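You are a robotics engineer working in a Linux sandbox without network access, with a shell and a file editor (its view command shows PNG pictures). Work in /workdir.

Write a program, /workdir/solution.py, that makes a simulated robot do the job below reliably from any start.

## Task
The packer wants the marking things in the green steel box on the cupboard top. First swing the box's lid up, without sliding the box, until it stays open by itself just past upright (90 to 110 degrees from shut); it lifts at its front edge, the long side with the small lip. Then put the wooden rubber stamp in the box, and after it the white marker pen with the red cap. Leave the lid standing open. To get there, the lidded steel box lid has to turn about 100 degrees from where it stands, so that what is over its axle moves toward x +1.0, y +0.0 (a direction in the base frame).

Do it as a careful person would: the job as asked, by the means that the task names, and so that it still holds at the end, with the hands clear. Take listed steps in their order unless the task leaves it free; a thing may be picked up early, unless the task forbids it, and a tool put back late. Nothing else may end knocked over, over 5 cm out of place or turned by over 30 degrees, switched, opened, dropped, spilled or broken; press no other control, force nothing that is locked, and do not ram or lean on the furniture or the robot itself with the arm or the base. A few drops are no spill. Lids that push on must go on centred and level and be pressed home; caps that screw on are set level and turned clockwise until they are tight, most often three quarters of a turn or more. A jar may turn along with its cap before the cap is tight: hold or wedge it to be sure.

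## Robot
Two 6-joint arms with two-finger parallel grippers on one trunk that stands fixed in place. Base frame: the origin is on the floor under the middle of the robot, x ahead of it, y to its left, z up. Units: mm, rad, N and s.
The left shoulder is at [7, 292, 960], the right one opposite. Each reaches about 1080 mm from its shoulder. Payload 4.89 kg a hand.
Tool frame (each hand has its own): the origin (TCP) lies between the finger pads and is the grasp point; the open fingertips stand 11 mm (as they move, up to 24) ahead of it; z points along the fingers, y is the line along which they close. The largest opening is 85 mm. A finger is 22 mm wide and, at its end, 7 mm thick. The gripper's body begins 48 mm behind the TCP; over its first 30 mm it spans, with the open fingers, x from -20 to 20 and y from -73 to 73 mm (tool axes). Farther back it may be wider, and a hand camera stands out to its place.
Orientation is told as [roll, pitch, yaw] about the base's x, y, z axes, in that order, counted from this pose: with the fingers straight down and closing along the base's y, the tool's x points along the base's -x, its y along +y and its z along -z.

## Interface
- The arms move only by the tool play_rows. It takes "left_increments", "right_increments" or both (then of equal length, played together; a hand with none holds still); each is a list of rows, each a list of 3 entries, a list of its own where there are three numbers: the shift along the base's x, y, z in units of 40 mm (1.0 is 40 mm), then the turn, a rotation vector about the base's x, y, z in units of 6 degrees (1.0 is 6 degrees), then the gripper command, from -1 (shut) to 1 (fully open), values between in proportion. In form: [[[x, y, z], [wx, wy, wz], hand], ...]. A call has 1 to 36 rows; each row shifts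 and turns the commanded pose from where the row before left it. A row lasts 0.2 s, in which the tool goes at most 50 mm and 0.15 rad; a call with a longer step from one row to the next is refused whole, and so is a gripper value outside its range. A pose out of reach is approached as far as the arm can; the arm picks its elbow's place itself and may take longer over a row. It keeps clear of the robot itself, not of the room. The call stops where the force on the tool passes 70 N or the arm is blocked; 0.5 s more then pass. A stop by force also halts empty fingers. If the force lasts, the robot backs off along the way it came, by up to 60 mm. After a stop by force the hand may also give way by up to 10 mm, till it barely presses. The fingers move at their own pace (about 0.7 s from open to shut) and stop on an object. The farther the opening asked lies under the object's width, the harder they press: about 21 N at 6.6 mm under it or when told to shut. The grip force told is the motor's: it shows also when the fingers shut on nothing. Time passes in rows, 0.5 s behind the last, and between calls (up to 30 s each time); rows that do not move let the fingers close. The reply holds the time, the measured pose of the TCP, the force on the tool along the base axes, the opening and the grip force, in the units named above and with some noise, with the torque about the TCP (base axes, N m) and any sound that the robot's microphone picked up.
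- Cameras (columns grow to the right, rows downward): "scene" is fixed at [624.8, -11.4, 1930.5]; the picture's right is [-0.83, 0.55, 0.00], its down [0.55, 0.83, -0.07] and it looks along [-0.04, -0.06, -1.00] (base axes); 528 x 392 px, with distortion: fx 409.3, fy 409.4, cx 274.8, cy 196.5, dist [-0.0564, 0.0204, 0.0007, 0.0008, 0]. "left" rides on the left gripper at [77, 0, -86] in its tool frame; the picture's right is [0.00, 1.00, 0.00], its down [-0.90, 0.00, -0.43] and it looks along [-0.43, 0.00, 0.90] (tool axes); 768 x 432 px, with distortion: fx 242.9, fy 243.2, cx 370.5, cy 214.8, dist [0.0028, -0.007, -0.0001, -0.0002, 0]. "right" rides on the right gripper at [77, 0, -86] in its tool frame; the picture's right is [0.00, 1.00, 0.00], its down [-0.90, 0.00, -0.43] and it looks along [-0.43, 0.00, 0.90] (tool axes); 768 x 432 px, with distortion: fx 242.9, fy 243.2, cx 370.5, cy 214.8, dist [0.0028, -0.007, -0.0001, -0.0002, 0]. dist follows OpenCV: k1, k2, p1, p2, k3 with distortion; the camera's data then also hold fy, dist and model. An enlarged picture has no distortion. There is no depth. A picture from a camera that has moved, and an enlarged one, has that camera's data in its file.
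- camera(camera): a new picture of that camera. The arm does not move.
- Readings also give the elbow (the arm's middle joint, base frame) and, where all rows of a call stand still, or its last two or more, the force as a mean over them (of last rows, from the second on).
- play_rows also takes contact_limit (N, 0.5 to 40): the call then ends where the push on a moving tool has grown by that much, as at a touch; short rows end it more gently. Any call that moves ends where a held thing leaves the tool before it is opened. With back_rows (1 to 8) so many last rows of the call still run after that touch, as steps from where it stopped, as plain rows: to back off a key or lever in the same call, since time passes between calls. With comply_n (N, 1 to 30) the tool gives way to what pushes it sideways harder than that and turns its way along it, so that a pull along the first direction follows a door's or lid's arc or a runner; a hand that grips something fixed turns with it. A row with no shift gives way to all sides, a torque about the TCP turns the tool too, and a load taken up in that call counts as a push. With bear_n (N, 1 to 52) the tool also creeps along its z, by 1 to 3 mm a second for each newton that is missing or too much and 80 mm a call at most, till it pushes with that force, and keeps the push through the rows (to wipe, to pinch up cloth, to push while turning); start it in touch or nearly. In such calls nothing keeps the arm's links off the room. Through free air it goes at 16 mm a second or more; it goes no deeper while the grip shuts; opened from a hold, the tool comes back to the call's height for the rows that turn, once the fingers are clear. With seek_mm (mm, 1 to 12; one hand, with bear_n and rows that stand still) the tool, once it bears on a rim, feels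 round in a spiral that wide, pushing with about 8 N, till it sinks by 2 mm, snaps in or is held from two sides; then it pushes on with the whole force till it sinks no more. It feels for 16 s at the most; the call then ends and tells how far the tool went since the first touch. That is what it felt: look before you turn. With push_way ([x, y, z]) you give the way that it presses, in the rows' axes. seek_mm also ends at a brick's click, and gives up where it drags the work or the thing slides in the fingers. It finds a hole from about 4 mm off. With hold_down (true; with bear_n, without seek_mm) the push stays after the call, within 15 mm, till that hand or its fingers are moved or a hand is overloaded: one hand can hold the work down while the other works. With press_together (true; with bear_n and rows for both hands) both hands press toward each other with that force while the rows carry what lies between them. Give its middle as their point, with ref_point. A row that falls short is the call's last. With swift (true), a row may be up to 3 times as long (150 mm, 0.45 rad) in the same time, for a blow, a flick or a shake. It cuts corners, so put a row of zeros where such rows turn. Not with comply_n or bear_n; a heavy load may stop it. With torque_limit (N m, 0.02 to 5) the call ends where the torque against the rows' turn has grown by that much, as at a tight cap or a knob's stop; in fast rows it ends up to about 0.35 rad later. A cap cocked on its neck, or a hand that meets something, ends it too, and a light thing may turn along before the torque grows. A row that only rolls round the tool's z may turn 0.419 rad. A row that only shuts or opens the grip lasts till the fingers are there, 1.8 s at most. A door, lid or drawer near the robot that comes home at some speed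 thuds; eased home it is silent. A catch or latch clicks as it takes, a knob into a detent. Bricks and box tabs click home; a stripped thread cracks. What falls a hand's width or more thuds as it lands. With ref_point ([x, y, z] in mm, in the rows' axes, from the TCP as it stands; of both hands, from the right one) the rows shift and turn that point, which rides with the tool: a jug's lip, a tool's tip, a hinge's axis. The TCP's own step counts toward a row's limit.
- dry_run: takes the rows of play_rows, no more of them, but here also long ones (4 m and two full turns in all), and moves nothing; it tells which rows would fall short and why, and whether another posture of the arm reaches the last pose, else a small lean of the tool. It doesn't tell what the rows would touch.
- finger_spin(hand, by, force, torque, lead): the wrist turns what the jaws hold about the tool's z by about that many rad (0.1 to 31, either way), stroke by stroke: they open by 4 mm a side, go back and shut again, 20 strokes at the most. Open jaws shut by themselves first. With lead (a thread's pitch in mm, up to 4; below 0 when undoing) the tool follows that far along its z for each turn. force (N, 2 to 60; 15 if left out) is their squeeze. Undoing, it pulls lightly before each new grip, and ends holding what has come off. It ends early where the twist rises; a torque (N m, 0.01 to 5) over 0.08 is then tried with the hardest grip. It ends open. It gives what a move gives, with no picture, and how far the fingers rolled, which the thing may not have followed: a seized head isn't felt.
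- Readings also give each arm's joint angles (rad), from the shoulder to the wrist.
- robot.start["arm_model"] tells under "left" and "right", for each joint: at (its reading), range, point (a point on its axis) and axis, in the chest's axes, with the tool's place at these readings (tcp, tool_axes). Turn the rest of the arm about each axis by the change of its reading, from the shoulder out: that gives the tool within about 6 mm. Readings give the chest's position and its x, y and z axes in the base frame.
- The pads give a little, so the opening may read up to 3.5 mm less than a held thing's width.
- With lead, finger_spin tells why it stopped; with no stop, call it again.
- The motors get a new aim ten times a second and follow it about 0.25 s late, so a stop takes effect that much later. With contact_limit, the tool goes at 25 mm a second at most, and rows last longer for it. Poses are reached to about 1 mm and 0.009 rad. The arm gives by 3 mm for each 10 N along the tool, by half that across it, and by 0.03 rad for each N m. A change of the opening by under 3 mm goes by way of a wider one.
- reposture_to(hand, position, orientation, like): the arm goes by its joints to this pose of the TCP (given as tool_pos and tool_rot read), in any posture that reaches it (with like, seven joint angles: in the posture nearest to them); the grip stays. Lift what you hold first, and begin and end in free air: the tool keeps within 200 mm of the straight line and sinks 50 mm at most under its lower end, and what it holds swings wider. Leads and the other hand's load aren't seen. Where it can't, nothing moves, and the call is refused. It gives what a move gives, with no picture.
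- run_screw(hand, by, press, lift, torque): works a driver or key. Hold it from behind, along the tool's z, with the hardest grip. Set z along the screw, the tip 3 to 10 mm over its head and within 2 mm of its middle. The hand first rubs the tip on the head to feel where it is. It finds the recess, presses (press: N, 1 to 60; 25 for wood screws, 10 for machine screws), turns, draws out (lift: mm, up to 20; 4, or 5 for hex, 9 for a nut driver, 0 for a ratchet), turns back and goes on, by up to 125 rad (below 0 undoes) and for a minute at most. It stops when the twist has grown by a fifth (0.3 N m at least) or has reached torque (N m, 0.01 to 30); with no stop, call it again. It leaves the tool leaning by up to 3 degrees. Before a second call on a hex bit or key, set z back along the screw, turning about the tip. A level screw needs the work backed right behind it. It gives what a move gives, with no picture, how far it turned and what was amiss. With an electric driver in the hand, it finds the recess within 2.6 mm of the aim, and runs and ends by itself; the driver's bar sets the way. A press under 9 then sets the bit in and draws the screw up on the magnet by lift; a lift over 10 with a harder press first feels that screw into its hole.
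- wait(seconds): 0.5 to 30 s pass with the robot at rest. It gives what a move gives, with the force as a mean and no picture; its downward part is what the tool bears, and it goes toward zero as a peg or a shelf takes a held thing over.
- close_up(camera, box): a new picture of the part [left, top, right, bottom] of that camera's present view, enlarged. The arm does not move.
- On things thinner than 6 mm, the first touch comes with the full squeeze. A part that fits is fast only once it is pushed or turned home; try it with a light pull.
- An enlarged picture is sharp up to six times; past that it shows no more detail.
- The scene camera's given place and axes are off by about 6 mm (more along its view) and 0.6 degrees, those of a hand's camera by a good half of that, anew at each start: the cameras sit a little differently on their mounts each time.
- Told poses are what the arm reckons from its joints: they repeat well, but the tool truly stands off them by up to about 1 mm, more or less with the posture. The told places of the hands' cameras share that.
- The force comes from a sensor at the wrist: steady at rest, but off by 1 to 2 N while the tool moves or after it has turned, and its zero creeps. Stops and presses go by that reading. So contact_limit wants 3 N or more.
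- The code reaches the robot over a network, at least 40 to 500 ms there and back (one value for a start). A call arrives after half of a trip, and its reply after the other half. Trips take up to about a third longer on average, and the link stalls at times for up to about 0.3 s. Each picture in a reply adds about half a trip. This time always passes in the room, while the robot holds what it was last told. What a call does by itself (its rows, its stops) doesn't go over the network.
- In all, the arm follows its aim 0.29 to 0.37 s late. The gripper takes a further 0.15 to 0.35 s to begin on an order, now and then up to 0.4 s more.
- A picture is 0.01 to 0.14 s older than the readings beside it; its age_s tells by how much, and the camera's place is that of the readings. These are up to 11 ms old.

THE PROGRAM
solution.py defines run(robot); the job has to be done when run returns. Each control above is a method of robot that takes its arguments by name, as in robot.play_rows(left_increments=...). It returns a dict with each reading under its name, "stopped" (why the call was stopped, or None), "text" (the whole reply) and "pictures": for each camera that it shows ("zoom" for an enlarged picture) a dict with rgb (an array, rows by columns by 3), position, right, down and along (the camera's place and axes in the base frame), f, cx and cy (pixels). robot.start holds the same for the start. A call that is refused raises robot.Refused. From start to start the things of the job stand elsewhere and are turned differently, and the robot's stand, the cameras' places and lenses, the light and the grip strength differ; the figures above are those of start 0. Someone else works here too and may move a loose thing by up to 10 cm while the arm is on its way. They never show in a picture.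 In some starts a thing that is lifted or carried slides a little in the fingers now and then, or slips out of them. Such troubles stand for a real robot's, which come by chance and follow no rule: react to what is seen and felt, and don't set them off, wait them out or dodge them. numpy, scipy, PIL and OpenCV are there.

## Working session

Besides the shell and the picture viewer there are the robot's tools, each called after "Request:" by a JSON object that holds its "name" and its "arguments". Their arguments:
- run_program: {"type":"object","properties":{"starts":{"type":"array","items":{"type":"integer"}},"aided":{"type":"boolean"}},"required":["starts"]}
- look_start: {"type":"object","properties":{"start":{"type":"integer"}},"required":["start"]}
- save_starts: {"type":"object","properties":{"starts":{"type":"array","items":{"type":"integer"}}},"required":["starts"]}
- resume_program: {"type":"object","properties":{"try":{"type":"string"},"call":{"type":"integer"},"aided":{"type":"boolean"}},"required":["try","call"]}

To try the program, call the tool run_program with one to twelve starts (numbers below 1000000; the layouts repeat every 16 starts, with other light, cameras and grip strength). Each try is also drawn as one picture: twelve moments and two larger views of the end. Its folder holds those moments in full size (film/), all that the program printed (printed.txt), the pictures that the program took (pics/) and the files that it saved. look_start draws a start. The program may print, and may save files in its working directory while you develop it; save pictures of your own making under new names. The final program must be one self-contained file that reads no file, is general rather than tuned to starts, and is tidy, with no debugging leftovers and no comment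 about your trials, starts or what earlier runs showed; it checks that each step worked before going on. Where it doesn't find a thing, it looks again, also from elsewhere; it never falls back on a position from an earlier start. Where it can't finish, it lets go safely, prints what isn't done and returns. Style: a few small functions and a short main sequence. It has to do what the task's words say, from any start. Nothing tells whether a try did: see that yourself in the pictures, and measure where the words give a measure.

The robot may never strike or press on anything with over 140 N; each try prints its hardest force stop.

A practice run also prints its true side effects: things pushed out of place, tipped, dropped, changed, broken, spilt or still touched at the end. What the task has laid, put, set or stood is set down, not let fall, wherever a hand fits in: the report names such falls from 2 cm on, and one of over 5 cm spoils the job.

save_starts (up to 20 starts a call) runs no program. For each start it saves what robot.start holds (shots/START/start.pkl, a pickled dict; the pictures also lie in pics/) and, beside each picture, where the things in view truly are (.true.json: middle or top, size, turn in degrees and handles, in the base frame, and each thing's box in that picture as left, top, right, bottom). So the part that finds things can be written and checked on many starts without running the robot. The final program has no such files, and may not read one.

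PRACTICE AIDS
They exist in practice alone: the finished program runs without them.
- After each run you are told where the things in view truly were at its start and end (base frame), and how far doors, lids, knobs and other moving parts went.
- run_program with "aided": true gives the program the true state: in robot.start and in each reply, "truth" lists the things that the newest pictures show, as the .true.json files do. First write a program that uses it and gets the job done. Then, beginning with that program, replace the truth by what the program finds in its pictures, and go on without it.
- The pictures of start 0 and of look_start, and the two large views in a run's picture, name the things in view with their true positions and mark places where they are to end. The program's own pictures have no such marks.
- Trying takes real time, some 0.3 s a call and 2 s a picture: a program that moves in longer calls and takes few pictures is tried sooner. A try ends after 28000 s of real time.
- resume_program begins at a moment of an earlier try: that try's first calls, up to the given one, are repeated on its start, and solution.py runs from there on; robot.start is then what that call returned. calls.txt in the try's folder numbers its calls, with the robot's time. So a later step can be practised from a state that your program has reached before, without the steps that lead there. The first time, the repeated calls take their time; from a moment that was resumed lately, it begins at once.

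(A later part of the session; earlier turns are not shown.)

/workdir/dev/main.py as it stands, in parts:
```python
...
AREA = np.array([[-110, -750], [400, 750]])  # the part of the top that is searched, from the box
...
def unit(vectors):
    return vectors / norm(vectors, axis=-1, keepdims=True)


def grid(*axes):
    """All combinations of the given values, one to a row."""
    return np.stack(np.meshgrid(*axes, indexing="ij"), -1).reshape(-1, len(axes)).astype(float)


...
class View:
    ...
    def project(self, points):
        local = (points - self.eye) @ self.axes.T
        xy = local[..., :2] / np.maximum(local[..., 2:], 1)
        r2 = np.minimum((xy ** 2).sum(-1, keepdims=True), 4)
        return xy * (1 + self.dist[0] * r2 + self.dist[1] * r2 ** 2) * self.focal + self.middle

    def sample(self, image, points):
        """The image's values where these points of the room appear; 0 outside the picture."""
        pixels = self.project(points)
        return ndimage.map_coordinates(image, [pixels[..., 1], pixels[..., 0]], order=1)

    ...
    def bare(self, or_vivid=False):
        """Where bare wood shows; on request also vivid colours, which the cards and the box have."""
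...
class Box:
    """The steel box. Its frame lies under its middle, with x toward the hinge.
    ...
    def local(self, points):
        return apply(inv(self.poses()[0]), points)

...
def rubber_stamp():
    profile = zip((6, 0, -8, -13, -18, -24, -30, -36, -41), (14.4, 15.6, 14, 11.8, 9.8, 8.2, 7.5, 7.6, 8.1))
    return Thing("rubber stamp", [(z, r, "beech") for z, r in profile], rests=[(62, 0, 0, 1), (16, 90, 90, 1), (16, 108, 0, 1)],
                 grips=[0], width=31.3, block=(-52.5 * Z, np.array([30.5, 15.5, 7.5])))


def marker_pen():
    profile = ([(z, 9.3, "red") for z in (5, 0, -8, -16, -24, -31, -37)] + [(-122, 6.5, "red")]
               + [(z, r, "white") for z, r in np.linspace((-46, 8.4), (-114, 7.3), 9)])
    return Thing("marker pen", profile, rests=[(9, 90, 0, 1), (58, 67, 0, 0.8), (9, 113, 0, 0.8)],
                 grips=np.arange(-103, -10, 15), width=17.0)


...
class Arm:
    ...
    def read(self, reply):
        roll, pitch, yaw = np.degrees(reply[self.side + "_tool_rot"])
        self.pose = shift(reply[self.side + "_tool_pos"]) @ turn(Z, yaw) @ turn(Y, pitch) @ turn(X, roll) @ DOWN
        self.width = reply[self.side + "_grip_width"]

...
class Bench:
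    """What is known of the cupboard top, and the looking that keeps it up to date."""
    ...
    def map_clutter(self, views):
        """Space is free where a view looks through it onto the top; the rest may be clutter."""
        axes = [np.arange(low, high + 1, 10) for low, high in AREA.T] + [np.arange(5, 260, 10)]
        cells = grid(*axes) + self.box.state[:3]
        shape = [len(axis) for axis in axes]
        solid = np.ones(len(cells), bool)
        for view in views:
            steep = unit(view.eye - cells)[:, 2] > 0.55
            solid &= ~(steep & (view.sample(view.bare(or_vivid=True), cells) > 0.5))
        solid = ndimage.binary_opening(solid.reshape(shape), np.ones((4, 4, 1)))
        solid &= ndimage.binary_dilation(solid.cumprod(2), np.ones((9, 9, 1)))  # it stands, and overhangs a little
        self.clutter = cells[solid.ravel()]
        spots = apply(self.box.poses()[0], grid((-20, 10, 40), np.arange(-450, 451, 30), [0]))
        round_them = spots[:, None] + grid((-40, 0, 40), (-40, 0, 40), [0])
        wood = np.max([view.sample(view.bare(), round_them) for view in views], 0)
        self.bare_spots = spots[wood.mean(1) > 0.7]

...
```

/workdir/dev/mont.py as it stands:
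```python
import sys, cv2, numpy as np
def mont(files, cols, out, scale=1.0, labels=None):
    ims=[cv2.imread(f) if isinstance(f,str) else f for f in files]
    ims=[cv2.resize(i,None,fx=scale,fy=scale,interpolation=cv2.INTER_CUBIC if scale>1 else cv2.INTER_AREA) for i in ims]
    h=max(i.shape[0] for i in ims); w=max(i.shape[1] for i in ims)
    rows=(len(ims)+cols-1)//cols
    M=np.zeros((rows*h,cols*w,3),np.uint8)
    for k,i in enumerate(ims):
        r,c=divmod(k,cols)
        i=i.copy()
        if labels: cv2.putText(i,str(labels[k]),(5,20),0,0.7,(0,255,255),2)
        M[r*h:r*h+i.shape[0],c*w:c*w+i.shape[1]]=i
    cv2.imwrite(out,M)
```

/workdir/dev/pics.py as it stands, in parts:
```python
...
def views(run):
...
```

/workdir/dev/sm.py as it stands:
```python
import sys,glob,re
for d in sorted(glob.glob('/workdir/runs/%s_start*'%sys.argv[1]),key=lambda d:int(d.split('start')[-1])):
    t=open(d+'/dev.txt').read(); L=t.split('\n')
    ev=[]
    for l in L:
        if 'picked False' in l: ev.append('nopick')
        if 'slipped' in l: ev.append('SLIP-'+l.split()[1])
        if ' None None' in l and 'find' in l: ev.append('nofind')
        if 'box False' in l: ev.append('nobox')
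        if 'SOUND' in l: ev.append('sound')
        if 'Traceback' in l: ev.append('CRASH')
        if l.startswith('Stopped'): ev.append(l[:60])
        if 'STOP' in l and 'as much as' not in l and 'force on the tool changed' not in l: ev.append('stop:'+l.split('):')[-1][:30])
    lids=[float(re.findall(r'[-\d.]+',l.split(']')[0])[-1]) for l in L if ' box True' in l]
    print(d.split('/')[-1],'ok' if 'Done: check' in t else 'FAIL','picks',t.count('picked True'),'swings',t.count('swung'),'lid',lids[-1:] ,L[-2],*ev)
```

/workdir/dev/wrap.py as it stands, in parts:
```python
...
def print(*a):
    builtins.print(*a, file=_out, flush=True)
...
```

```bash
cd /workdir/dev && python3 sm.py 018; sed -n '/put the stamp/,$p' ../runs/018_start22/dev.txt | cut -c1-170
```

```text
018_start22 ok picks 3 swings 1 lid [106.5] calls 115 clock 248.5 nofind
Done: put the stamp in the box
#91 find marker pen [0.6, 0.29, 0.53] [ 741.   237.4  860.2 -181.5   90.     0. ] err [-0.5 -4.1  1.2] true [800. 240. 859.] tilt 0 yaw 180.0 
#91 GRASP left [799.  235.9 876.7] hd -2 lean 0 open (np.float64(51.0),) 0.1s
#93 recheck marker pen [0.6] [740.  240.1 860.2 177.4  90.    0. ] err [-1.6 -2.5  1.2] true [800. 240. 859.] tilt 0 yaw 180.0 [-1.   2.7  0. ]
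#95 recheck marker pen [0.58] [740.4 241.  860.2 177.3  90.    0. ] err [-1.2 -1.8  1.2] true [800. 240. 859.] tilt 0 yaw 180.0 [0.4 0.8 0. ]
#96 picked True width 16.8 [799.1 237.2 874.9] hd -1 lean 0
#96 PLACE [803.6  48.4 879.2] hd 44 lean 0 1.1s
#96 ROUTE 22 top z 98 0.1s
   #98 STOP left stopped in row 12 (left hand): the force on the tool changed by as much as  [803.8  48.3 879. ] F [0.1, 0.9, 0.4] w 16.5
#99 set down [803.8  48.3 879.1] hd 43 lean 0
#105 box True [798.7  -1.7 851.2  -0.1 105.4] ('err', array([-1.3, -1.7,  1.2]), 'lid', 105.0)
#105 find marker pen [0.66, 0.34, 0.6] [ 763.1    6.5  860.2 -135.1   90.     0. ] err [ 0.6 -2.2 -2.8] true [804.  50. 863.] tilt 0 yaw -137.0 
Done: put the marker in the box
#110 box True [800.1  -1.2 851.2  -0.1 105.4] ('err', array([ 0.1, -1.2,  1.2]), 'lid', 105.0)
#110 find rubber stamp [0.55, 0.24, 0.29] [ 824.2  -64.1  913.2 -117.1    0.     0. ] err [ 2.2 -1.1 -1.8] true [822. -63. 915.] tilt 0 yaw -115.0 
#114 box True [800.3  -1.4 851.2  -0.2 106.5] ('err', array([ 0.3, -1.4,  1.2]), 'lid', 105.0)
Done: check the result
END {'rubber stamp': ([822.0, -63.0, 893.0], 0), 'marker pen': ([804.0, 50.0, 863.0], 0)}
calls 115 clock 248.5
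```

Request:
{"name": "run_program", "arguments": {"starts": [40,42,43,44,45,46,47,48,49,50,51,52], "aided": true}}

```text
start 40: the program ran to its end; ended at 203 s after 97 calls; force stops 0; side effects: none; picture: runs/019_start40/film.png
truly, at the start (base frame, mm): lidded steel box lid middle [798.0, -50.0, 926.0], turned to -0.0 degrees (shut 0.0, open 105.0); rubber stamp middle [957.0, -422.0, 889.0], turned -20.0 degrees; marker pen middle [800.0, 190.0, 859.0], turned 180.0 degrees
truly, at the end (base frame, mm): lidded steel box lid middle [930.0, -50.0, 984.0], turned to 105.0 degrees (shut 0.0, open 105.0); rubber stamp middle [819.0, -120.0, 893.0], turned -20.0 degrees; cash box top [800.0, -50.0, 854.0], turned -90.0 degrees; marker pen middle [798.0, 5.0, 862.0], turned -138.0 degrees
truly, parts that move: lidded steel box lid turns from 0 (shut) to 105 (open) degrees: -0 at the start, -0 to 105 on the way, 105 at the end; kitchen scale tare button slides from 0 (shut) to 2 (open) mm: -0 at the start, -0 to -0 on the way, -0 at the end; right packing cupboard door turns from 0 (shut) to 108 (open) degrees: 0 at the start, 0 to 0 on the way, 0 at the end; left packing cupboard door turns from 0 (shut) to 108 (open) degrees: 0 at the start, 0 to 0 on the way, 0 at the end; spray bottle trigger turns from 0 (shut) to 20 (open) degrees: -0 at the start, -0 to -0 on the way, -0 at the end

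start 42: the program ran to its end; ended at 190 s after 83 calls; force stops 0; side effects: none; picture: runs/019_start42/film.png
truly, at the start (base frame, mm): lidded steel box lid middle [748.0, -50.0, 926.0], turned to -0.0 degrees (shut 0.0, open 105.0); rubber stamp middle [714.0, -259.0, 889.0], turned 167.0 degrees; marker pen middle [750.0, 190.0, 859.0], turned -180.0 degrees
truly, at the end (base frame, mm): lidded steel box lid middle [880.0, -50.0, 984.0], turned to 105.0 degrees (shut 0.0, open 105.0); rubber stamp middle [729.0, -122.0, 893.0], turned 168.0 degrees; cash box top [750.0, -50.0, 854.0], turned -90.0 degrees; marker pen middle [748.0, 0.0, 863.0], turned -137.0 degrees; order card middle [738.0, -420.0, 851.0], turned -86.0 degrees
truly, parts that move: lidded steel box lid turns from 0 (shut) to 105 (open) degrees: -0 at the start, -0 to 105 on the way, 105 at the end; kitchen scale tare button slides from 0 (shut) to 2 (open) mm: -0 at the start, -0 to -0 on the way, -0 at the end; right packing cupboard door turns from 0 (shut) to 108 (open) degrees: 0 at the start, 0 to 0 on the way, 0 at the end; left packing cupboard door turns from 0 (shut) to 108 (open) degrees: 0 at the start, 0 to 0 on the way, 0 at the end

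start 43: the program ran to its end; ended at 181 s after 83 calls; force stops 0; side effects: none; picture: runs/019_start43/film.png
truly, at the start (base frame, mm): lidded steel box lid middle [798.0, 0.0, 926.0], turned to -0.0 degrees (shut 0.0, open 105.0); rubber stamp middle [834.0, -274.0, 889.0], turned -153.0 degrees; marker pen middle [800.0, 240.0, 859.0], turned 180.0 degrees
truly, at the end (base frame, mm): lidded steel box lid middle [930.0, 0.0, 984.0], turned to 105.0 degrees (shut 0.0, open 105.0); rubber stamp middle [821.0, -75.0, 893.0], turned -153.0 degrees; cash box top [800.0, 0.0, 854.0], turned -90.0 degrees; marker pen middle [798.0, 48.0, 863.0], turned -134.0 degrees
truly, parts that move: lidded steel box lid turns from 0 (shut) to 105 (open) degrees: -0 at the start, -0 to 105 on the way, 105 at the end; kitchen scale tare button slides from 0 (shut) to 2 (open) mm: -0 at the start, -0 to -0 on the way, -0 at the end; right packing cupboard door turns from 0 (shut) to 108 (open) degrees: 0 at the start, 0 to 0 on the way, 0 at the end; left packing cupboard door turns from 0 (shut) to 108 (open) degrees: 0 at the start, 0 to 0 on the way, 0 at the end; spray bottle trigger turns from 0 (shut) to 20 (open) degrees: -0 at the start, -0 to -0 on the way, -0 at the end

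start 44: the program ran to its end; ended at 192 s after 97 calls; force stops 0; side effects: none; picture: runs/019_start44/film.png
truly, at the start (base frame, mm): lidded steel box lid middle [798.0, 0.0, 926.0], turned to -0.0 degrees (shut 0.0, open 105.0); rubber stamp middle [943.0, -392.0, 889.0], turned -174.0 degrees; marker pen middle [800.0, 240.0, 859.0], turned 180.0 degrees
truly, at the end (base frame, mm): lidded steel box lid middle [930.0, 0.0, 984.0], turned to 105.0 degrees (shut 0.0, open 105.0); rubber stamp middle [824.0, -70.0, 893.0], turned -173.0 degrees; cash box top [800.0, 0.0, 854.0], turned -90.0 degrees; marker pen middle [801.0, 43.0, 863.0], turned 135.0 degrees
truly, parts that move: lidded steel box lid turns from 0 (shut) to 105 (open) degrees: -0 at the start, -0 to 105 on the way, 105 at the end; kitchen scale tare button slides from 0 (shut) to 2 (open) mm: -0 at the start, -0 to -0 on the way, -0 at the end; spray bottle trigger turns from 0 (shut) to 20 (open) degrees: -0 at the start, -0 to -0 on the way, -0 at the end; right packing cupboard door turns from 0 (shut) to 108 (open) degrees: 0 at the start, 0 to 0 on the way, 0 at the end; left packing cupboard door turns from 0 (shut) to 108 (open) degrees: 0 at the start, 0 to 0 on the way, 0 at the end

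start 45: the program ran to its end; ended at 239 s after 101 calls; force stops 0; side effects: none; picture: runs/019_start45/film.png
truly, at the start (base frame, mm): lidded steel box lid middle [748.0, 0.0, 926.0], turned to -0.0 degrees (shut 0.0, open 105.0); rubber stamp middle [945.0, -142.0, 889.0], turned -5.0 degrees; marker pen middle [750.0, 240.0, 859.0], turned 180.0 degrees
truly, at the end (base frame, mm): lidded steel box lid middle [880.0, 0.0, 984.0], turned to 105.0 degrees (shut 0.0, open 105.0); rubber stamp middle [769.0, -73.0, 893.0], turned -5.0 degrees; cash box top [750.0, 0.0, 854.0], turned -90.0 degrees; marker pen middle [748.0, 52.0, 863.0], turned -135.0 degrees; order card middle [738.0, -370.0, 851.0], turned -86.0 degrees
truly, parts that move: lidded steel box lid turns from 0 (shut) to 105 (open) degrees: -0 at the start, -0 to 105 on the way, 105 at the end; kitchen scale tare button slides from 0 (shut) to 2 (open) mm: -0 at the start, -0 to -0 on the way, -0 at the end; spray bottle trigger turns from 0 (shut) to 20 (open) degrees: -0 at the start, -0 to -0 on the way, -0 at the end; right packing cupboard door turns from 0 (shut) to 108 (open) degrees: 0 at the start, 0 to 0 on the way, 0 at the end; left packing cupboard door turns from 0 (shut) to 108 (open) degrees: 0 at the start, 0 to 0 on the way, 0 at the end

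start 46: the program ran to its end; ended at 181 s after 83 calls; force stops 0; side effects: none; picture: runs/019_start46/film.png
truly, at the start (base frame, mm): lidded steel box lid middle [748.0, 0.0, 926.0], turned to -0.0 degrees (shut 0.0, open 105.0); rubber stamp middle [831.0, -377.0, 889.0], turned -51.0 degrees; marker pen middle [750.0, 240.0, 859.0], turned 180.0 degrees
truly, at the end (base frame, mm): lidded steel box lid middle [880.0, 0.0, 984.0], turned to 105.0 degrees (shut 0.0, open 105.0); rubber stamp middle [768.0, -62.0, 893.0], turned -51.0 degrees; cash box top [750.0, 0.0, 854.0], turned -90.0 degrees; marker pen middle [750.0, 52.0, 863.0], turned -135.0 degrees; order card middle [738.0, -370.0, 851.0], turned -86.0 degrees
truly, parts that move: lidded steel box lid turns from 0 (shut) to 105 (open) degrees: -0 at the start, -0 to 105 on the way, 105 at the end; kitchen scale tare button slides from 0 (shut) to 2 (open) mm: -0 at the start, -0 to -0 on the way, -0 at the end; right packing cupboard door turns from 0 (shut) to 108 (open) degrees: 0 at the start, 0 to 0 on the way, 0 at the end; left packing cupboard door turns from 0 (shut) to 108 (open) degrees: 0 at the start, 0 to 0 on the way, 0 at the end

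start 47: the program ran to its end; ended at 186 s after 83 calls; force stops 0; side effects: none; picture: runs/019_start47/film.png
truly, at the start (base frame, mm): lidded steel box lid middle [748.0, -50.0, 926.0], turned to -0.0 degrees (shut 0.0, open 105.0); rubber stamp middle [822.0, -419.0, 889.0], turned 147.0 degrees; marker pen middle [750.0, 190.0, 859.0], turned -180.0 degrees
truly, at the end (base frame, mm): lidded steel box lid middle [880.0, -50.0, 984.0], turned to 105.0 degrees (shut 0.0, open 105.0); rubber stamp middle [769.0, -121.0, 893.0], turned 147.0 degrees; cash box top [750.0, -50.0, 854.0], turned -90.0 degrees; marker pen middle [752.0, 1.0, 863.0], turned -136.0 degrees; order card middle [738.0, -420.0, 851.0], turned -86.0 degrees
truly, parts that move: lidded steel box lid turns from 0 (shut) to 105 (open) degrees: -0 at the start, -0 to 105 on the way, 105 at the end; kitchen scale tare button slides from 0 (shut) to 2 (open) mm: -0 at the start, -0 to -0 on the way, -0 at the end; right packing cupboard door turns from 0 (shut) to 108 (open) degrees: 0 at the start, 0 to 0 on the way, 0 at the end; left packing cupboard door turns from 0 (shut) to 108 (open) degrees: 0 at the start, 0 to 0 on the way, 0 at the end

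start 48: the program ran to its end; ended at 165 s after 83 calls; force stops 0; side effects: none; picture: runs/019_start48/film.png
truly, at the start (base frame, mm): lidded steel box lid middle [798.0, -50.0, 926.0], turned to -0.0 degrees (shut 0.0, open 105.0); rubber stamp middle [853.0, -327.0, 889.0], turned -103.0 degrees; marker pen middle [800.0, 190.0, 859.0], turned 180.0 degrees
truly, at the end (base frame, mm): lidded steel box lid middle [930.0, -50.0, 984.0], turned to 105.0 degrees (shut 0.0, open 105.0); rubber stamp middle [819.0, -110.0, 893.0], turned -101.0 degrees; cash box top [800.0, -50.0, 854.0], turned -90.0 degrees; marker pen middle [797.0, 4.0, 863.0], turned -134.0 degrees
truly, parts that move: lidded steel box lid turns from 0 (shut) to 105 (open) degrees: -0 at the start, -0 to 105 on the way, 105 at the end; kitchen scale tare button slides from 0 (shut) to 2 (open) mm: -0 at the start, -0 to -0 on the way, -0 at the end; right packing cupboard door turns from 0 (shut) to 108 (open) degrees: 0 at the start, 0 to 0 on the way, 0 at the end; left packing cupboard door turns from 0 (shut) to 108 (open) degrees: 0 at the start, 0 to 0 on the way, 0 at the end

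start 49: the program ran to its end; ended at 170 s after 83 calls; force stops 0; side effects: none; picture: runs/019_start49/film.png
truly, at the start (base frame, mm): lidded steel box lid middle [798.0, 0.0, 926.0], turned to -0.0 degrees (shut 0.0, open 105.0); rubber stamp middle [764.0, -188.0, 889.0], turned -176.0 degrees; marker pen middle [800.0, 240.0, 859.0], turned -180.0 degrees
truly, at the end (base frame, mm): lidded steel box lid middle [930.0, 0.0, 984.0], turned to 105.0 degrees (shut 0.0, open 105.0); rubber stamp middle [779.0, -72.0, 893.0], turned -176.0 degrees; cash box top [800.0, 0.0, 854.0], turned -90.0 degrees; marker pen middle [799.0, 53.0, 863.0], turned -136.0 degrees
truly, parts that move: lidded steel box lid turns from 0 (shut) to 105 (open) degrees: -0 at the start, -0 to 105 on the way, 105 at the end; kitchen scale tare button slides from 0 (shut) to 2 (open) mm: -0 at the start, -0 to -0 on the way, -0 at the end; right packing cupboard door turns from 0 (shut) to 108 (open) degrees: 0 at the start, 0 to 0 on the way, 0 at the end; left packing cupboard door turns from 0 (shut) to 108 (open) degrees: 0 at the start, 0 to 0 on the way, 0 at the end

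start 50: the program ran to its end; ended at 195 s after 83 calls; force stops 0; side effects: none; picture: runs/019_start50/film.png
truly, at the start (base frame, mm): lidded steel box lid middle [798.0, -50.0, 926.0], turned to -0.0 degrees (shut 0.0, open 105.0); rubber stamp middle [865.0, -329.0, 889.0], turned -92.0 degrees; marker pen middle [800.0, 190.0, 859.0], turned 180.0 degrees
truly, at the end (base frame, mm): lidded steel box lid middle [930.0, -50.0, 984.0], turned to 105.0 degrees (shut 0.0, open 105.0); rubber stamp middle [819.0, -110.0, 893.0], turned -92.0 degrees; cash box top [800.0, -50.0, 854.0], turned -90.0 degrees; marker pen middle [800.0, 2.0, 863.0], turned -136.0 degrees
truly, parts that move: lidded steel box lid turns from 0 (shut) to 105 (open) degrees: -0 at the start, -0 to 105 on the way, 105 at the end; kitchen scale tare button slides from 0 (shut) to 2 (open) mm: -0 at the start, -0 to -0 on the way, -0 at the end; right packing cupboard door turns from 0 (shut) to 108 (open) degrees: 0 at the start, 0 to 0 on the way, 0 at the end; left packing cupboard door turns from 0 (shut) to 108 (open) degrees: 0 at the start, 0 to 0 on the way, 0 at the end

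start 51: the program ran to its end; ended at 301 s after 121 calls; force stops 0; side effects: none; picture: runs/019_start51/film.png
truly, at the start (base frame, mm): lidded steel box lid middle [848.0, 50.0, 926.0], turned to -0.0 degrees (shut 0.0, open 105.0); rubber stamp middle [826.0, -153.0, 889.0], turned -157.0 degrees; marker pen middle [850.0, 290.0, 859.0], turned 180.0 degrees
truly, at the end (base frame, mm): lidded steel box lid middle [980.0, 50.0, 984.0], turned to 105.0 degrees (shut 0.0, open 105.0); rubber stamp middle [821.0, -28.0, 893.0], turned -172.0 degrees; cash box top [850.0, 50.0, 854.0], turned -90.0 degrees; marker pen middle [870.0, 44.0, 863.0], turned 102.0 degrees
truly, parts that move: lidded steel box lid turns from 0 (shut) to 105 (open) degrees: -0 at the start, -0 to 105 on the way, 105 at the end; kitchen scale tare button slides from 0 (shut) to 2 (open) mm: -0 at the start, -0 to -0 on the way, -0 at the end; right packing cupboard door turns from 0 (shut) to 108 (open) degrees: 0 at the start, 0 to 0 on the way, 0 at the end; spray bottle trigger turns from 0 (shut) to 20 (open) degrees: -0 at the start, -0 to -0 on the way, -0 at the end; left packing cupboard door turns from 0 (shut) to 108 (open) degrees: 0 at the start, 0 to 0 on the way, 0 at the end

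start 52: the program ran to its end; ended at 179 s after 83 calls; force stops 0; side effects: none; picture: runs/019_start52/film.png
truly, at the start (base frame, mm): lidded steel box lid middle [848.0, -50.0, 926.0], turned to -0.0 degrees (shut 0.0, open 105.0); rubber stamp middle [820.0, -281.0, 889.0], turned -64.0 degrees; marker pen middle [850.0, 190.0, 859.0], turned -180.0 degrees
truly, at the end (base frame, mm): lidded steel box lid middle [980.0, -50.0, 984.0], turned to 105.0 degrees (shut 0.0, open 105.0); rubber stamp middle [828.0, -111.0, 893.0], turned -64.0 degrees; cash box top [850.0, -50.0, 854.0], turned -90.0 degrees; marker pen middle [831.0, 9.0, 863.0], turned 133.0 degrees
truly, parts that move: lidded steel box lid turns from 0 (shut) to 105 (open) degrees: -0 at the start, -0 to 105 on the way, 105 at the end; kitchen scale tare button slides from 0 (shut) to 2 (open) mm: -0 at the start, -0 to -0 on the way, -0 at the end; right packing cupboard door turns from 0 (shut) to 108 (open) degrees: 0 at the start, 0 to 0 on the way, 0 at the end; left packing cupboard door turns from 0 (shut) to 108 (open) degrees: 0 at the start, 0 to 0 on the way, 0 at the end
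```

```bash
cd /workdir/dev && python3 sm.py 019
```

```text
019_start40 ok picks 3 swings 1 lid [105.1] calls 97 clock 203.0 stop: the held thing left the tool; SLIP-marker
019_start42 ok picks 2 swings 1 lid [104.7] calls 83 clock 189.5
019_start43 ok picks 2 swings 1 lid [105.3] calls 83 clock 181.2
019_start44 ok picks 2 swings 1 lid [105.5] calls 97 clock 192.4 nopick
019_start45 ok picks 3 swings 1 lid [105.6] calls 101 clock 239.0
019_start46 ok picks 2 swings 1 lid [103.9] calls 83 clock 180.7
019_start47 ok picks 2 swings 1 lid [104.7] calls 83 clock 186.3
019_start48 ok picks 2 swings 1 lid [104.8] calls 83 clock 164.7
019_start49 ok picks 2 swings 1 lid [104.0] calls 83 clock 170.3
019_start50 ok picks 2 swings 1 lid [104.9] calls 83 clock 195.1
019_start51 ok picks 3 swings 1 lid [103.4] calls 121 clock 301.3 nopick nopick stop: the held thing left the tool; SLIP-marker
019_start52 ok picks 2 swings 1 lid [105.4] calls 83 clock 178.8
```

```bash
cd /workdir/runs; sed -n '/put the stamp/,/put the marker/p' 019_start51/dev.txt | cut -c1-175; sed -n '/put the stamp/,/put the marker/p' 019_start40/dev.txt | cut -c1-175 | tail -n +6; grep -h -B3 -A4 "picked False" 019_start44/dev.txt | cut -c1-175
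```

```text
Done: put the stamp in the box
#61 find marker pen [0.56, 0.29, 0.5] [789.6 289.5 858.9 179.9  90.    0. ] err [-1.9 -0.6 -0.1] true [850. 290. 859.] tilt 0 yaw 180.0 
#61 GRASP left [847.6 289.4 875.4] hd -0 lean 0 open (np.float64(51.0),) 0.1s
#63 recheck marker pen [0.57] [789.8 291.3 858.9 177.9  90.    0. ] err [-1.8 -0.9 -0.1] true [850. 290. 859.] tilt 0 yaw 180.0 [0.2 1.8 0. ]
#65 recheck marker pen [0.07] [789.8 291.3 858.9 177.9  90.    0. ] err [-91.8 -30.9  -0.1] true [940. 320. 859.] tilt 0 yaw 178.0 [0. 0. 0.]
#67 picked False width 50.8 [847.1 291.4 876.1] hd -0 lean 0
#73 find marker pen [0.58, 0.24, 0.5] [879.6 322.3 858.9 177.9  90.    0. ] err [-1.9  0.1 -0.1] true [940. 320. 859.] tilt 0 yaw 178.0 
#73 GRASP left [917.  320.9 877.7] hd -2 lean 20 open (np.float64(51.0),) 0.1s
#75 recheck marker pen [0.6] [881.  322.  858.9 176.7  90.    0. ] err [-0.6 -1.3 -0.1] true [940. 320. 859.] tilt 0 yaw 178.0 [ 1.4 -0.2  0. ]
   #76 STOP left stopped in row 3 (left hand): the force on the tool changed by as much as w [889.2 322.6 953. ] F [-0.9, -0.6, -0.5] w 51.2
#76 picked False width 51.2 [889.2 322.6 953. ] hd -2 lean 20
#82 find marker pen [0.59, 0.3, 0.53] [880.6 322.6 858.9 177.2  90.    0. ] err [-1.  -0.2 -0.1] true [940. 320. 859.] tilt 0 yaw 178.0 
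#82 GRASP left [895.9 321.9 875.3] hd -3 lean 50 open (np.float64(51.0),) 0.2s
#84 recheck marker pen [0.35] [879.9 319.9 858.9 178.4  90.    0. ] err [-1.6 -1.7 -0.1] true [940. 320. 859.] tilt 0 yaw 178.0 [-0.7 -2.7  0. ]
#86 recheck marker pen [0.09] [879.9 319.9 858.9 178.4  90.    0. ] err [-1.6 -1.7 -0.1] true [940. 320. 859.] tilt 0 yaw 178.0 [0. 0. 0.]
#87 picked True width 20.4 [894.7 319.1 876.2] hd -3 lean 50
#87 PLACE [858.4  91.8 880.5] hd -78 lean 50 1.2s
#87 ROUTE 39 top z 187 0.1s
   #88 STOP left stopped in row 9 (left hand): the held thing left the tool; the commanded p [823.7 319.4 907.3] F [0.0, -1.0, 0.8] w 0.0
The marker pen slipped from the fingers; looking for it.
#89 set down [824.2 319.3 907.3] hd -3 lean 50
#95 find marker pen [0.58, 0.26, 0.46] [866.7 322.3 858.9 177.2  90.    0. ] err [-2.9 -0.6 -0.1] true [928. 320. 859.] tilt 18 yaw 178.0 
#95 GRASP left [882.  321.6 875.3] hd -3 lean 50 open (np.float64(51.0),) 0.2s
#97 recheck marker pen [0.37] [863.6 323.3 858.9 176.7  90.    0. ] err [-6.  -0.1 -0.1] true [928. 320. 859.] tilt 18 yaw 178.0 [-3.1  0.9  0. ]
#99 recheck marker pen [0.09] [863.6 323.3 858.9 176.7  90.    0. ] err [-6.  -0.1 -0.1] true [928. 320. 859.] tilt 18 yaw 178.0 [0. 0. 0.]
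#100 picked True width 19.2 [878.7 321.  875.6] hd -3 lean 50
#100 PLACE [858.7  91.6 879.9] hd -78 lean 50 1.0s
#100 ROUTE 39 top z 196 0.1s
   #103 STOP left stopped in row 13 (left hand): the force on the tool changed by as much as  [859.2  92.7 879.1] F [-0.8, -0.2, 1.3] w 19.2
#104 set down [859.1  92.7 879.1] hd -78 lean 50
#110 box True [850.3  50.8 849.9  -0.2 103.4] ('err', array([ 0.3,  0.8, -0.1]), 'lid', 105.0)
#110 find marker pen [0.58, 0.4, 0.58] [861.1 102.9 858.9  96.5  90.    0. ] err [-2.3  0.8 -4.1] true [870.  44. 863.] tilt 18 yaw 102.0 
Done: put the marker in the box
#65 picked True width 16.8 [797.5 188.1 877. ] hd -1 lean 0
#65 PLACE [800.8  -0.4 881.3] hd 44 lean 0 1.3s
#65 ROUTE 22 top z 100 0.1s
   #66 STOP left stopped in row 10 (left hand): the held thing left the tool; the commanded  [797.5 188.  907. ] F [-0.3, -0.9, -1.1] w 0.0
The marker pen slipped from the fingers; looking for it.
#67 set down [797.5 187.9 907. ] hd 35 lean 0
#73 find marker pen [0.55, 0.27, 0.4] [ 742.6  182.4  860.3 -168.2   90.     0. ] err [-3.2 -4.6  2.3] true [803. 199. 858.] tilt 36 yaw -169.0 
#73 GRASP left [799.3 194.3 876.8] hd 12 lean 0 open (np.float64(51.0),) 0.1s
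#75 recheck marker pen [0.54] [ 743.6  186.3  860.3 -170.2   90.     0. ] err [-1.7 -2.7  2.3] true [803. 199. 858.] tilt 36 yaw -169.0 [1.1 3.9 0. ]
#77 recheck marker pen [0.53] [ 745.1  187.4  860.3 -170.6   90.     0. ] err [-0.1 -2.1  2.3] true [803. 199. 858.] tilt 36 yaw -169.0 [1.5 1.1 0. ]
#78 picked True width 16.8 [799.5 199.3 877.4] hd 12 lean 0
#78 PLACE [796.3   2.6 881.7] hd 42 lean 0 1.1s
#78 ROUTE 21 top z 100 0.1s
   #80 STOP left stopped in row 13 (left hand): the force on the tool changed by as much as  [796.    2.  881.5] F [0.2, -0.2, 0.9] w 16.5
#81 set down [796.    2.  881.5] hd 42 lean 0
#88 box True [800.2 -49.4 851.3   0.1 105.3] ('err', array([0.2, 0.6, 1.3]), 'lid', 105.0)
#88 find marker pen [0.64, 0.34, 0.51] [ 756.2  -34.   860.3 -136.8   90.     0. ] err [ 0.8  1.1 -1.7] true [798.   5. 862.] tilt 36 yaw -138.0 
Done: put the marker in the box
#61 GRASP left [798.4 237.8 875.9] hd -1 lean 0 open (np.float64(51.0),) 0.2s
#63 recheck marker pen [0.59] [740.6 240.  859.4 178.5  90.    0. ] err [-0.9 -1.6  0.4] true [800. 240. 859.] tilt 0 yaw 180.0 [0.2 0.8 0. ]
#65 recheck marker pen [0.13] [740.6 240.  859.4 178.5  90.    0. ] err [-85.9  38.4   0.4] true [885. 200. 859.] tilt 0 yaw -179.0 [0. 0. 0.]
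#67 picked False width 51.2 [798.4 237.6 874.9] hd -1 lean 0
#73 find marker pen [0.6, 0.28, 0.51] [ 827.1  198.   859.4 -179.9   90.     0. ] err [ 0.6 -1.9  0.4] true [885. 200. 859.] tilt 0 yaw -179.0 
#73 GRASP left [882.2 198.1 877.4] hd 0 lean 10 open (np.float64(39.0),) 0.2s
#75 recheck marker pen [0.59] [825.8 199.5 859.4 178.3  90.    0. ] err [-0.7 -2.2  0.4] true [885. 200. 859.] tilt 0 yaw -179.0 [-1.2  1.4  0. ]
#77 recheck marker pen [0.48] [ 828.4  196.4  859.4 -178.9   90.     0. ] err [ 1.8 -2.4  0.4] true [885. 200. 859.] tilt 0 yaw -179.0 [ 2.6 -3.1  0. ]
```

```bash
cd /workdir/dev && python3 - <<'EOF'
from mont import mont
import glob
g=sorted(glob.glob('/workdir/runs/019_start51/pics/*_left.png'))
g=[x for x in g if int(x.split('/')[-1][:3])>75][:12]
mont(g,4,'m0.png',0.5,[x[-12:-4] for x in g])
EOF
```

```text
(no output)
```

View /workdir/dev/m0.png

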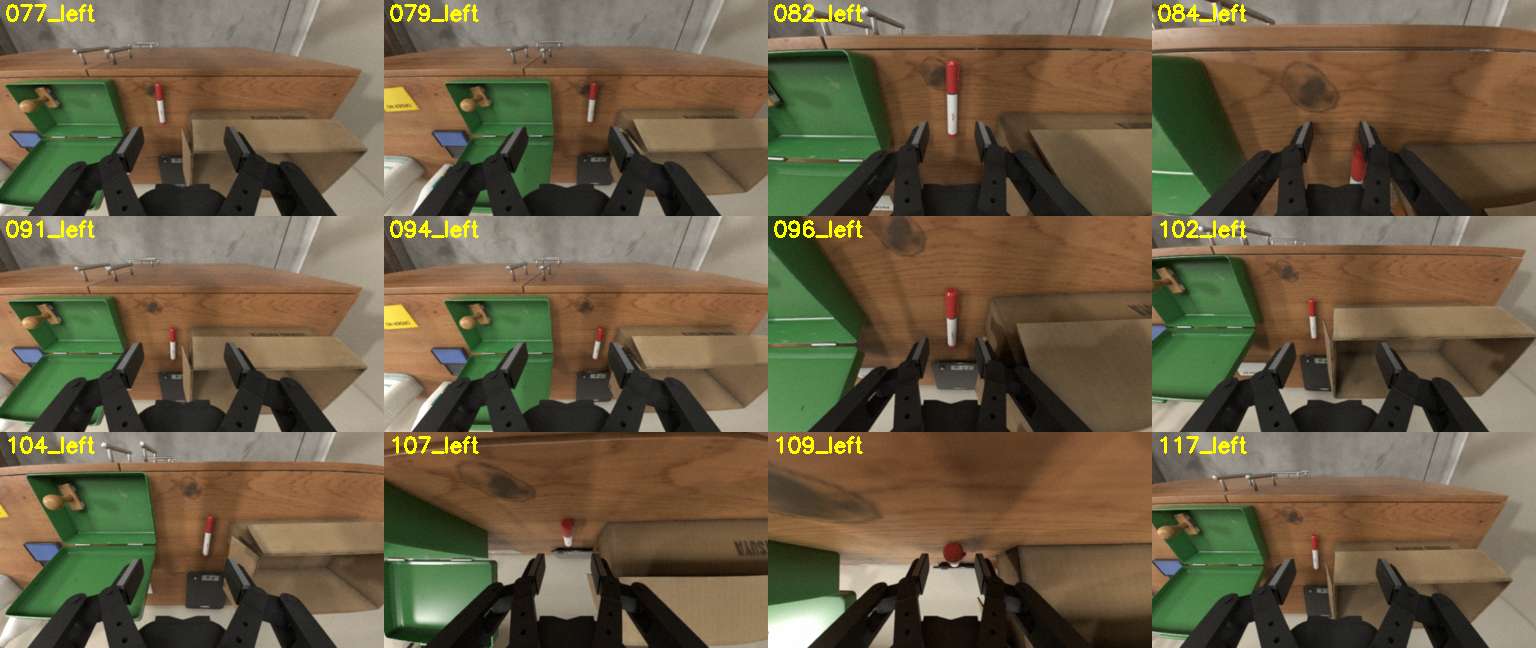

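```bash
cd /workdir/dev && cat > cm.py <<'EOF'
from main import *; from pics import *; from mont import mont; import sys,re
def bench_of(run):
    V=views(run); K=sorted(V); vs=[V[k] for k in K[:6]]
    l=[x for x in open('/workdir/runs/%s/dev.txt'%run) if ' box True' in x][0]
    st=np.array(l.split('[')[1].split(']')[0].split(),float)
    b=Bench.__new__(Bench); b.box=Box(st[:3]); b.box.state=st; b.stamp,b.marker=rubber_stamp(),marker_pen(); b.map_clutter(vs); return b,vs
def hmap(b):
    c=((b.clutter-b.box.state[:3])[:,:2]-AREA[0])/10; c=c.round().astype(int); z=b.clutter[:,2]-b.top
    H=np.zeros((52,151)); np.maximum.at(H,(c[:,0],c[:,1]),z)
    im=cv2.applyColorMap(cv2.resize(H,None,fx=5,fy=5,interpolation=0).astype(np.uint8),cv2.COLORMAP_TURBO)
    P=lambda x,y:(int((y+755)/2),int((x+115)/2))
    cv2.rectangle(im,P(-84,-125),P(84,125),(255,255,255)); cv2.rectangle(im,P(1,304),P(228,712),(255,255,255))
    for s in b.box.local(b.bare_spots): cv2.circle(im,P(*s[:2]),1,(255,255,255))
    return im,H
if __name__=='__main__':
    ims=[]
    for run in sys.argv[1:]:
        b,vs=bench_of(run); im,H=hmap(b); ims.append(im)
    mont(ims,2,'m0.png',1,sys.argv[1:])
    print('y',np.arange(260,400,10))
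    for i in range(8,26,2): print(i*10-110,H[i,101:115].astype(int))
EOF
python3 cm.py 019_start42 019_start45 019_start48 019_start51
```

```text
y [260 270 280 290 300 310 320 330 340 350 360 370 380 390]
-30 [0 0 0 0 0 0 0 0 0 0 0 0 0 0]
-10 [  0   0   0   0   0   0   0   0   0   0 205 205 225 245]
10 [  0   0   0   0   0   0   0   0   0   0 205 215 235 255]
30 [  0   0   0   0   0   0   0   0   0   0 255 255 255 255]
50 [  0   0   0   0   0   0   0   0   0   0 255 255 255 255]
70 [  0   0   0   0   0   0   0   0   0   0 255 255 255 255]
90 [  0   0   0   0 255 255 255 255 255 255 255 255 255 255]
110 [  0   0   0   0 255 255 255 255 255 255 255 255 255 255]
130 [  0   0   0 255 255 255 255 255 255 255 255 255 255 255]
```

View /workdir/dev/m0.png

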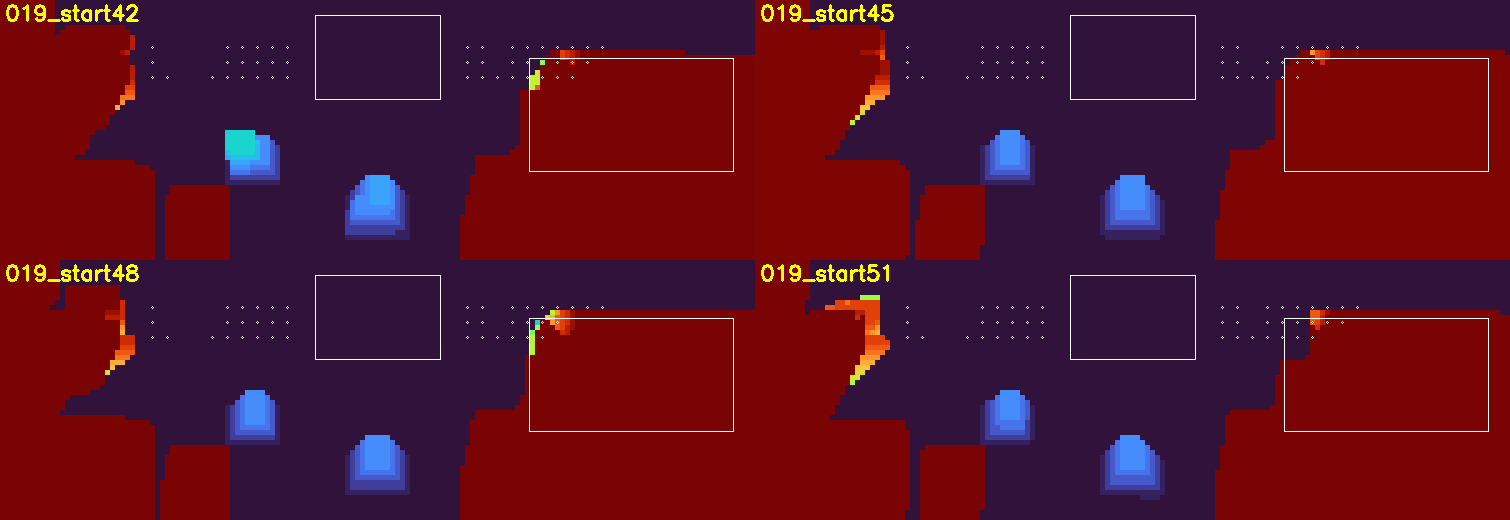

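```bash
cd /workdir/dev && python3 - <<'EOF'
from cm import *
b,vs=bench_of('019_start51'); ims=[]
P=b.box.state[:3]+grid(np.arange(40,100,10),[310,320,330,340],[125,145,155])
for v in vs[:3]+vs[5:]:
    im=v.bgr.copy(); m=v.bare(True)>0.5
    e=m^ndimage.binary_erosion(m); im[e]=(255,255,0)
    for p in v.project(P).astype(int): cv2.circle(im,tuple(map(int,p)),0,(255,0,255))
    x=int(np.clip(v.project(P)[:,0].mean()-150,0,468)); ims.append(im[30:330,x:x+300])
mont(ims,4,'m0.png',1.3)
EOF
```

```text
(no output)
```

View /workdir/dev/m0.png

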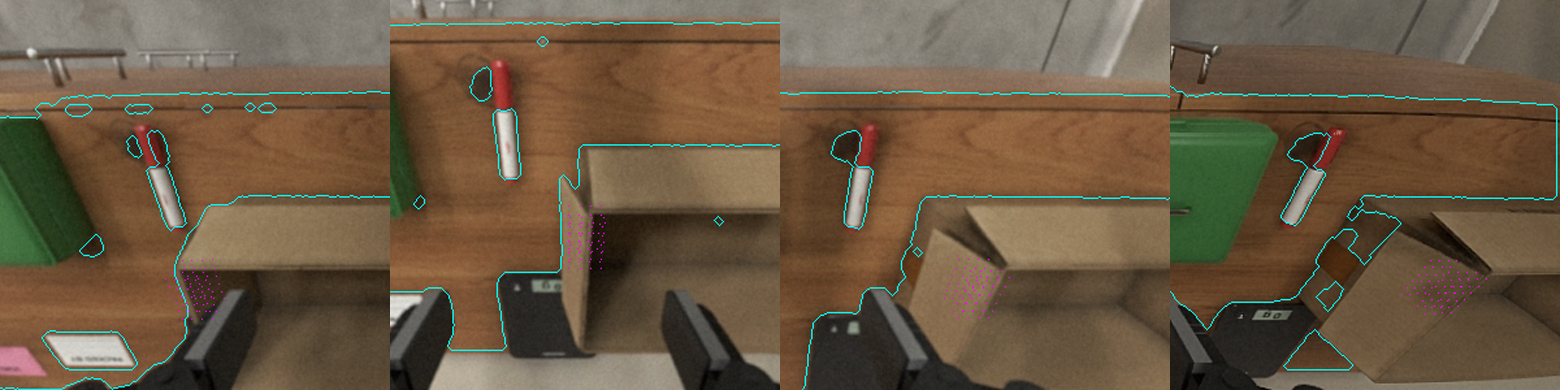

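```bash
cd /workdir/dev && python3 - <<'EOF'
s=open('main.py').read()
a=s.index('        solid = np.ones(len(cells), bool)\n'); b=s.index('        self.clutter = cells[')
s=s[:a]+'''        votes = sum((unit(view.eye - cells)[:, 2] > 0.55) & (view.sample(view.bare(or_vivid=True), cells) > 0.5)
                    for view in views).reshape(shape)
        solid = ndimage.binary_opening(votes == 0, np.ones((4, 4, 1)))
        standing = ndimage.binary_opening(votes < 2, np.ones((4, 4, 1))).cumprod(2) & (solid.sum(2, keepdims=True) > 3)
        solid &= ndimage.binary_dilation(standing, np.ones((9, 9, 1)))  # clutter stands, and may overhang a little
'''+s[b:]
open('main.py','w').write(s)
EOF
export OMP_NUM_THREADS=1 OPENBLAS_NUM_THREADS=1; python3 cm.py 019_start40 019_start42 019_start43 019_start44 019_start45 019_start46 019_start47 019_start50 019_start52 019_start51 >/dev/null
```

```text
(no output)
```

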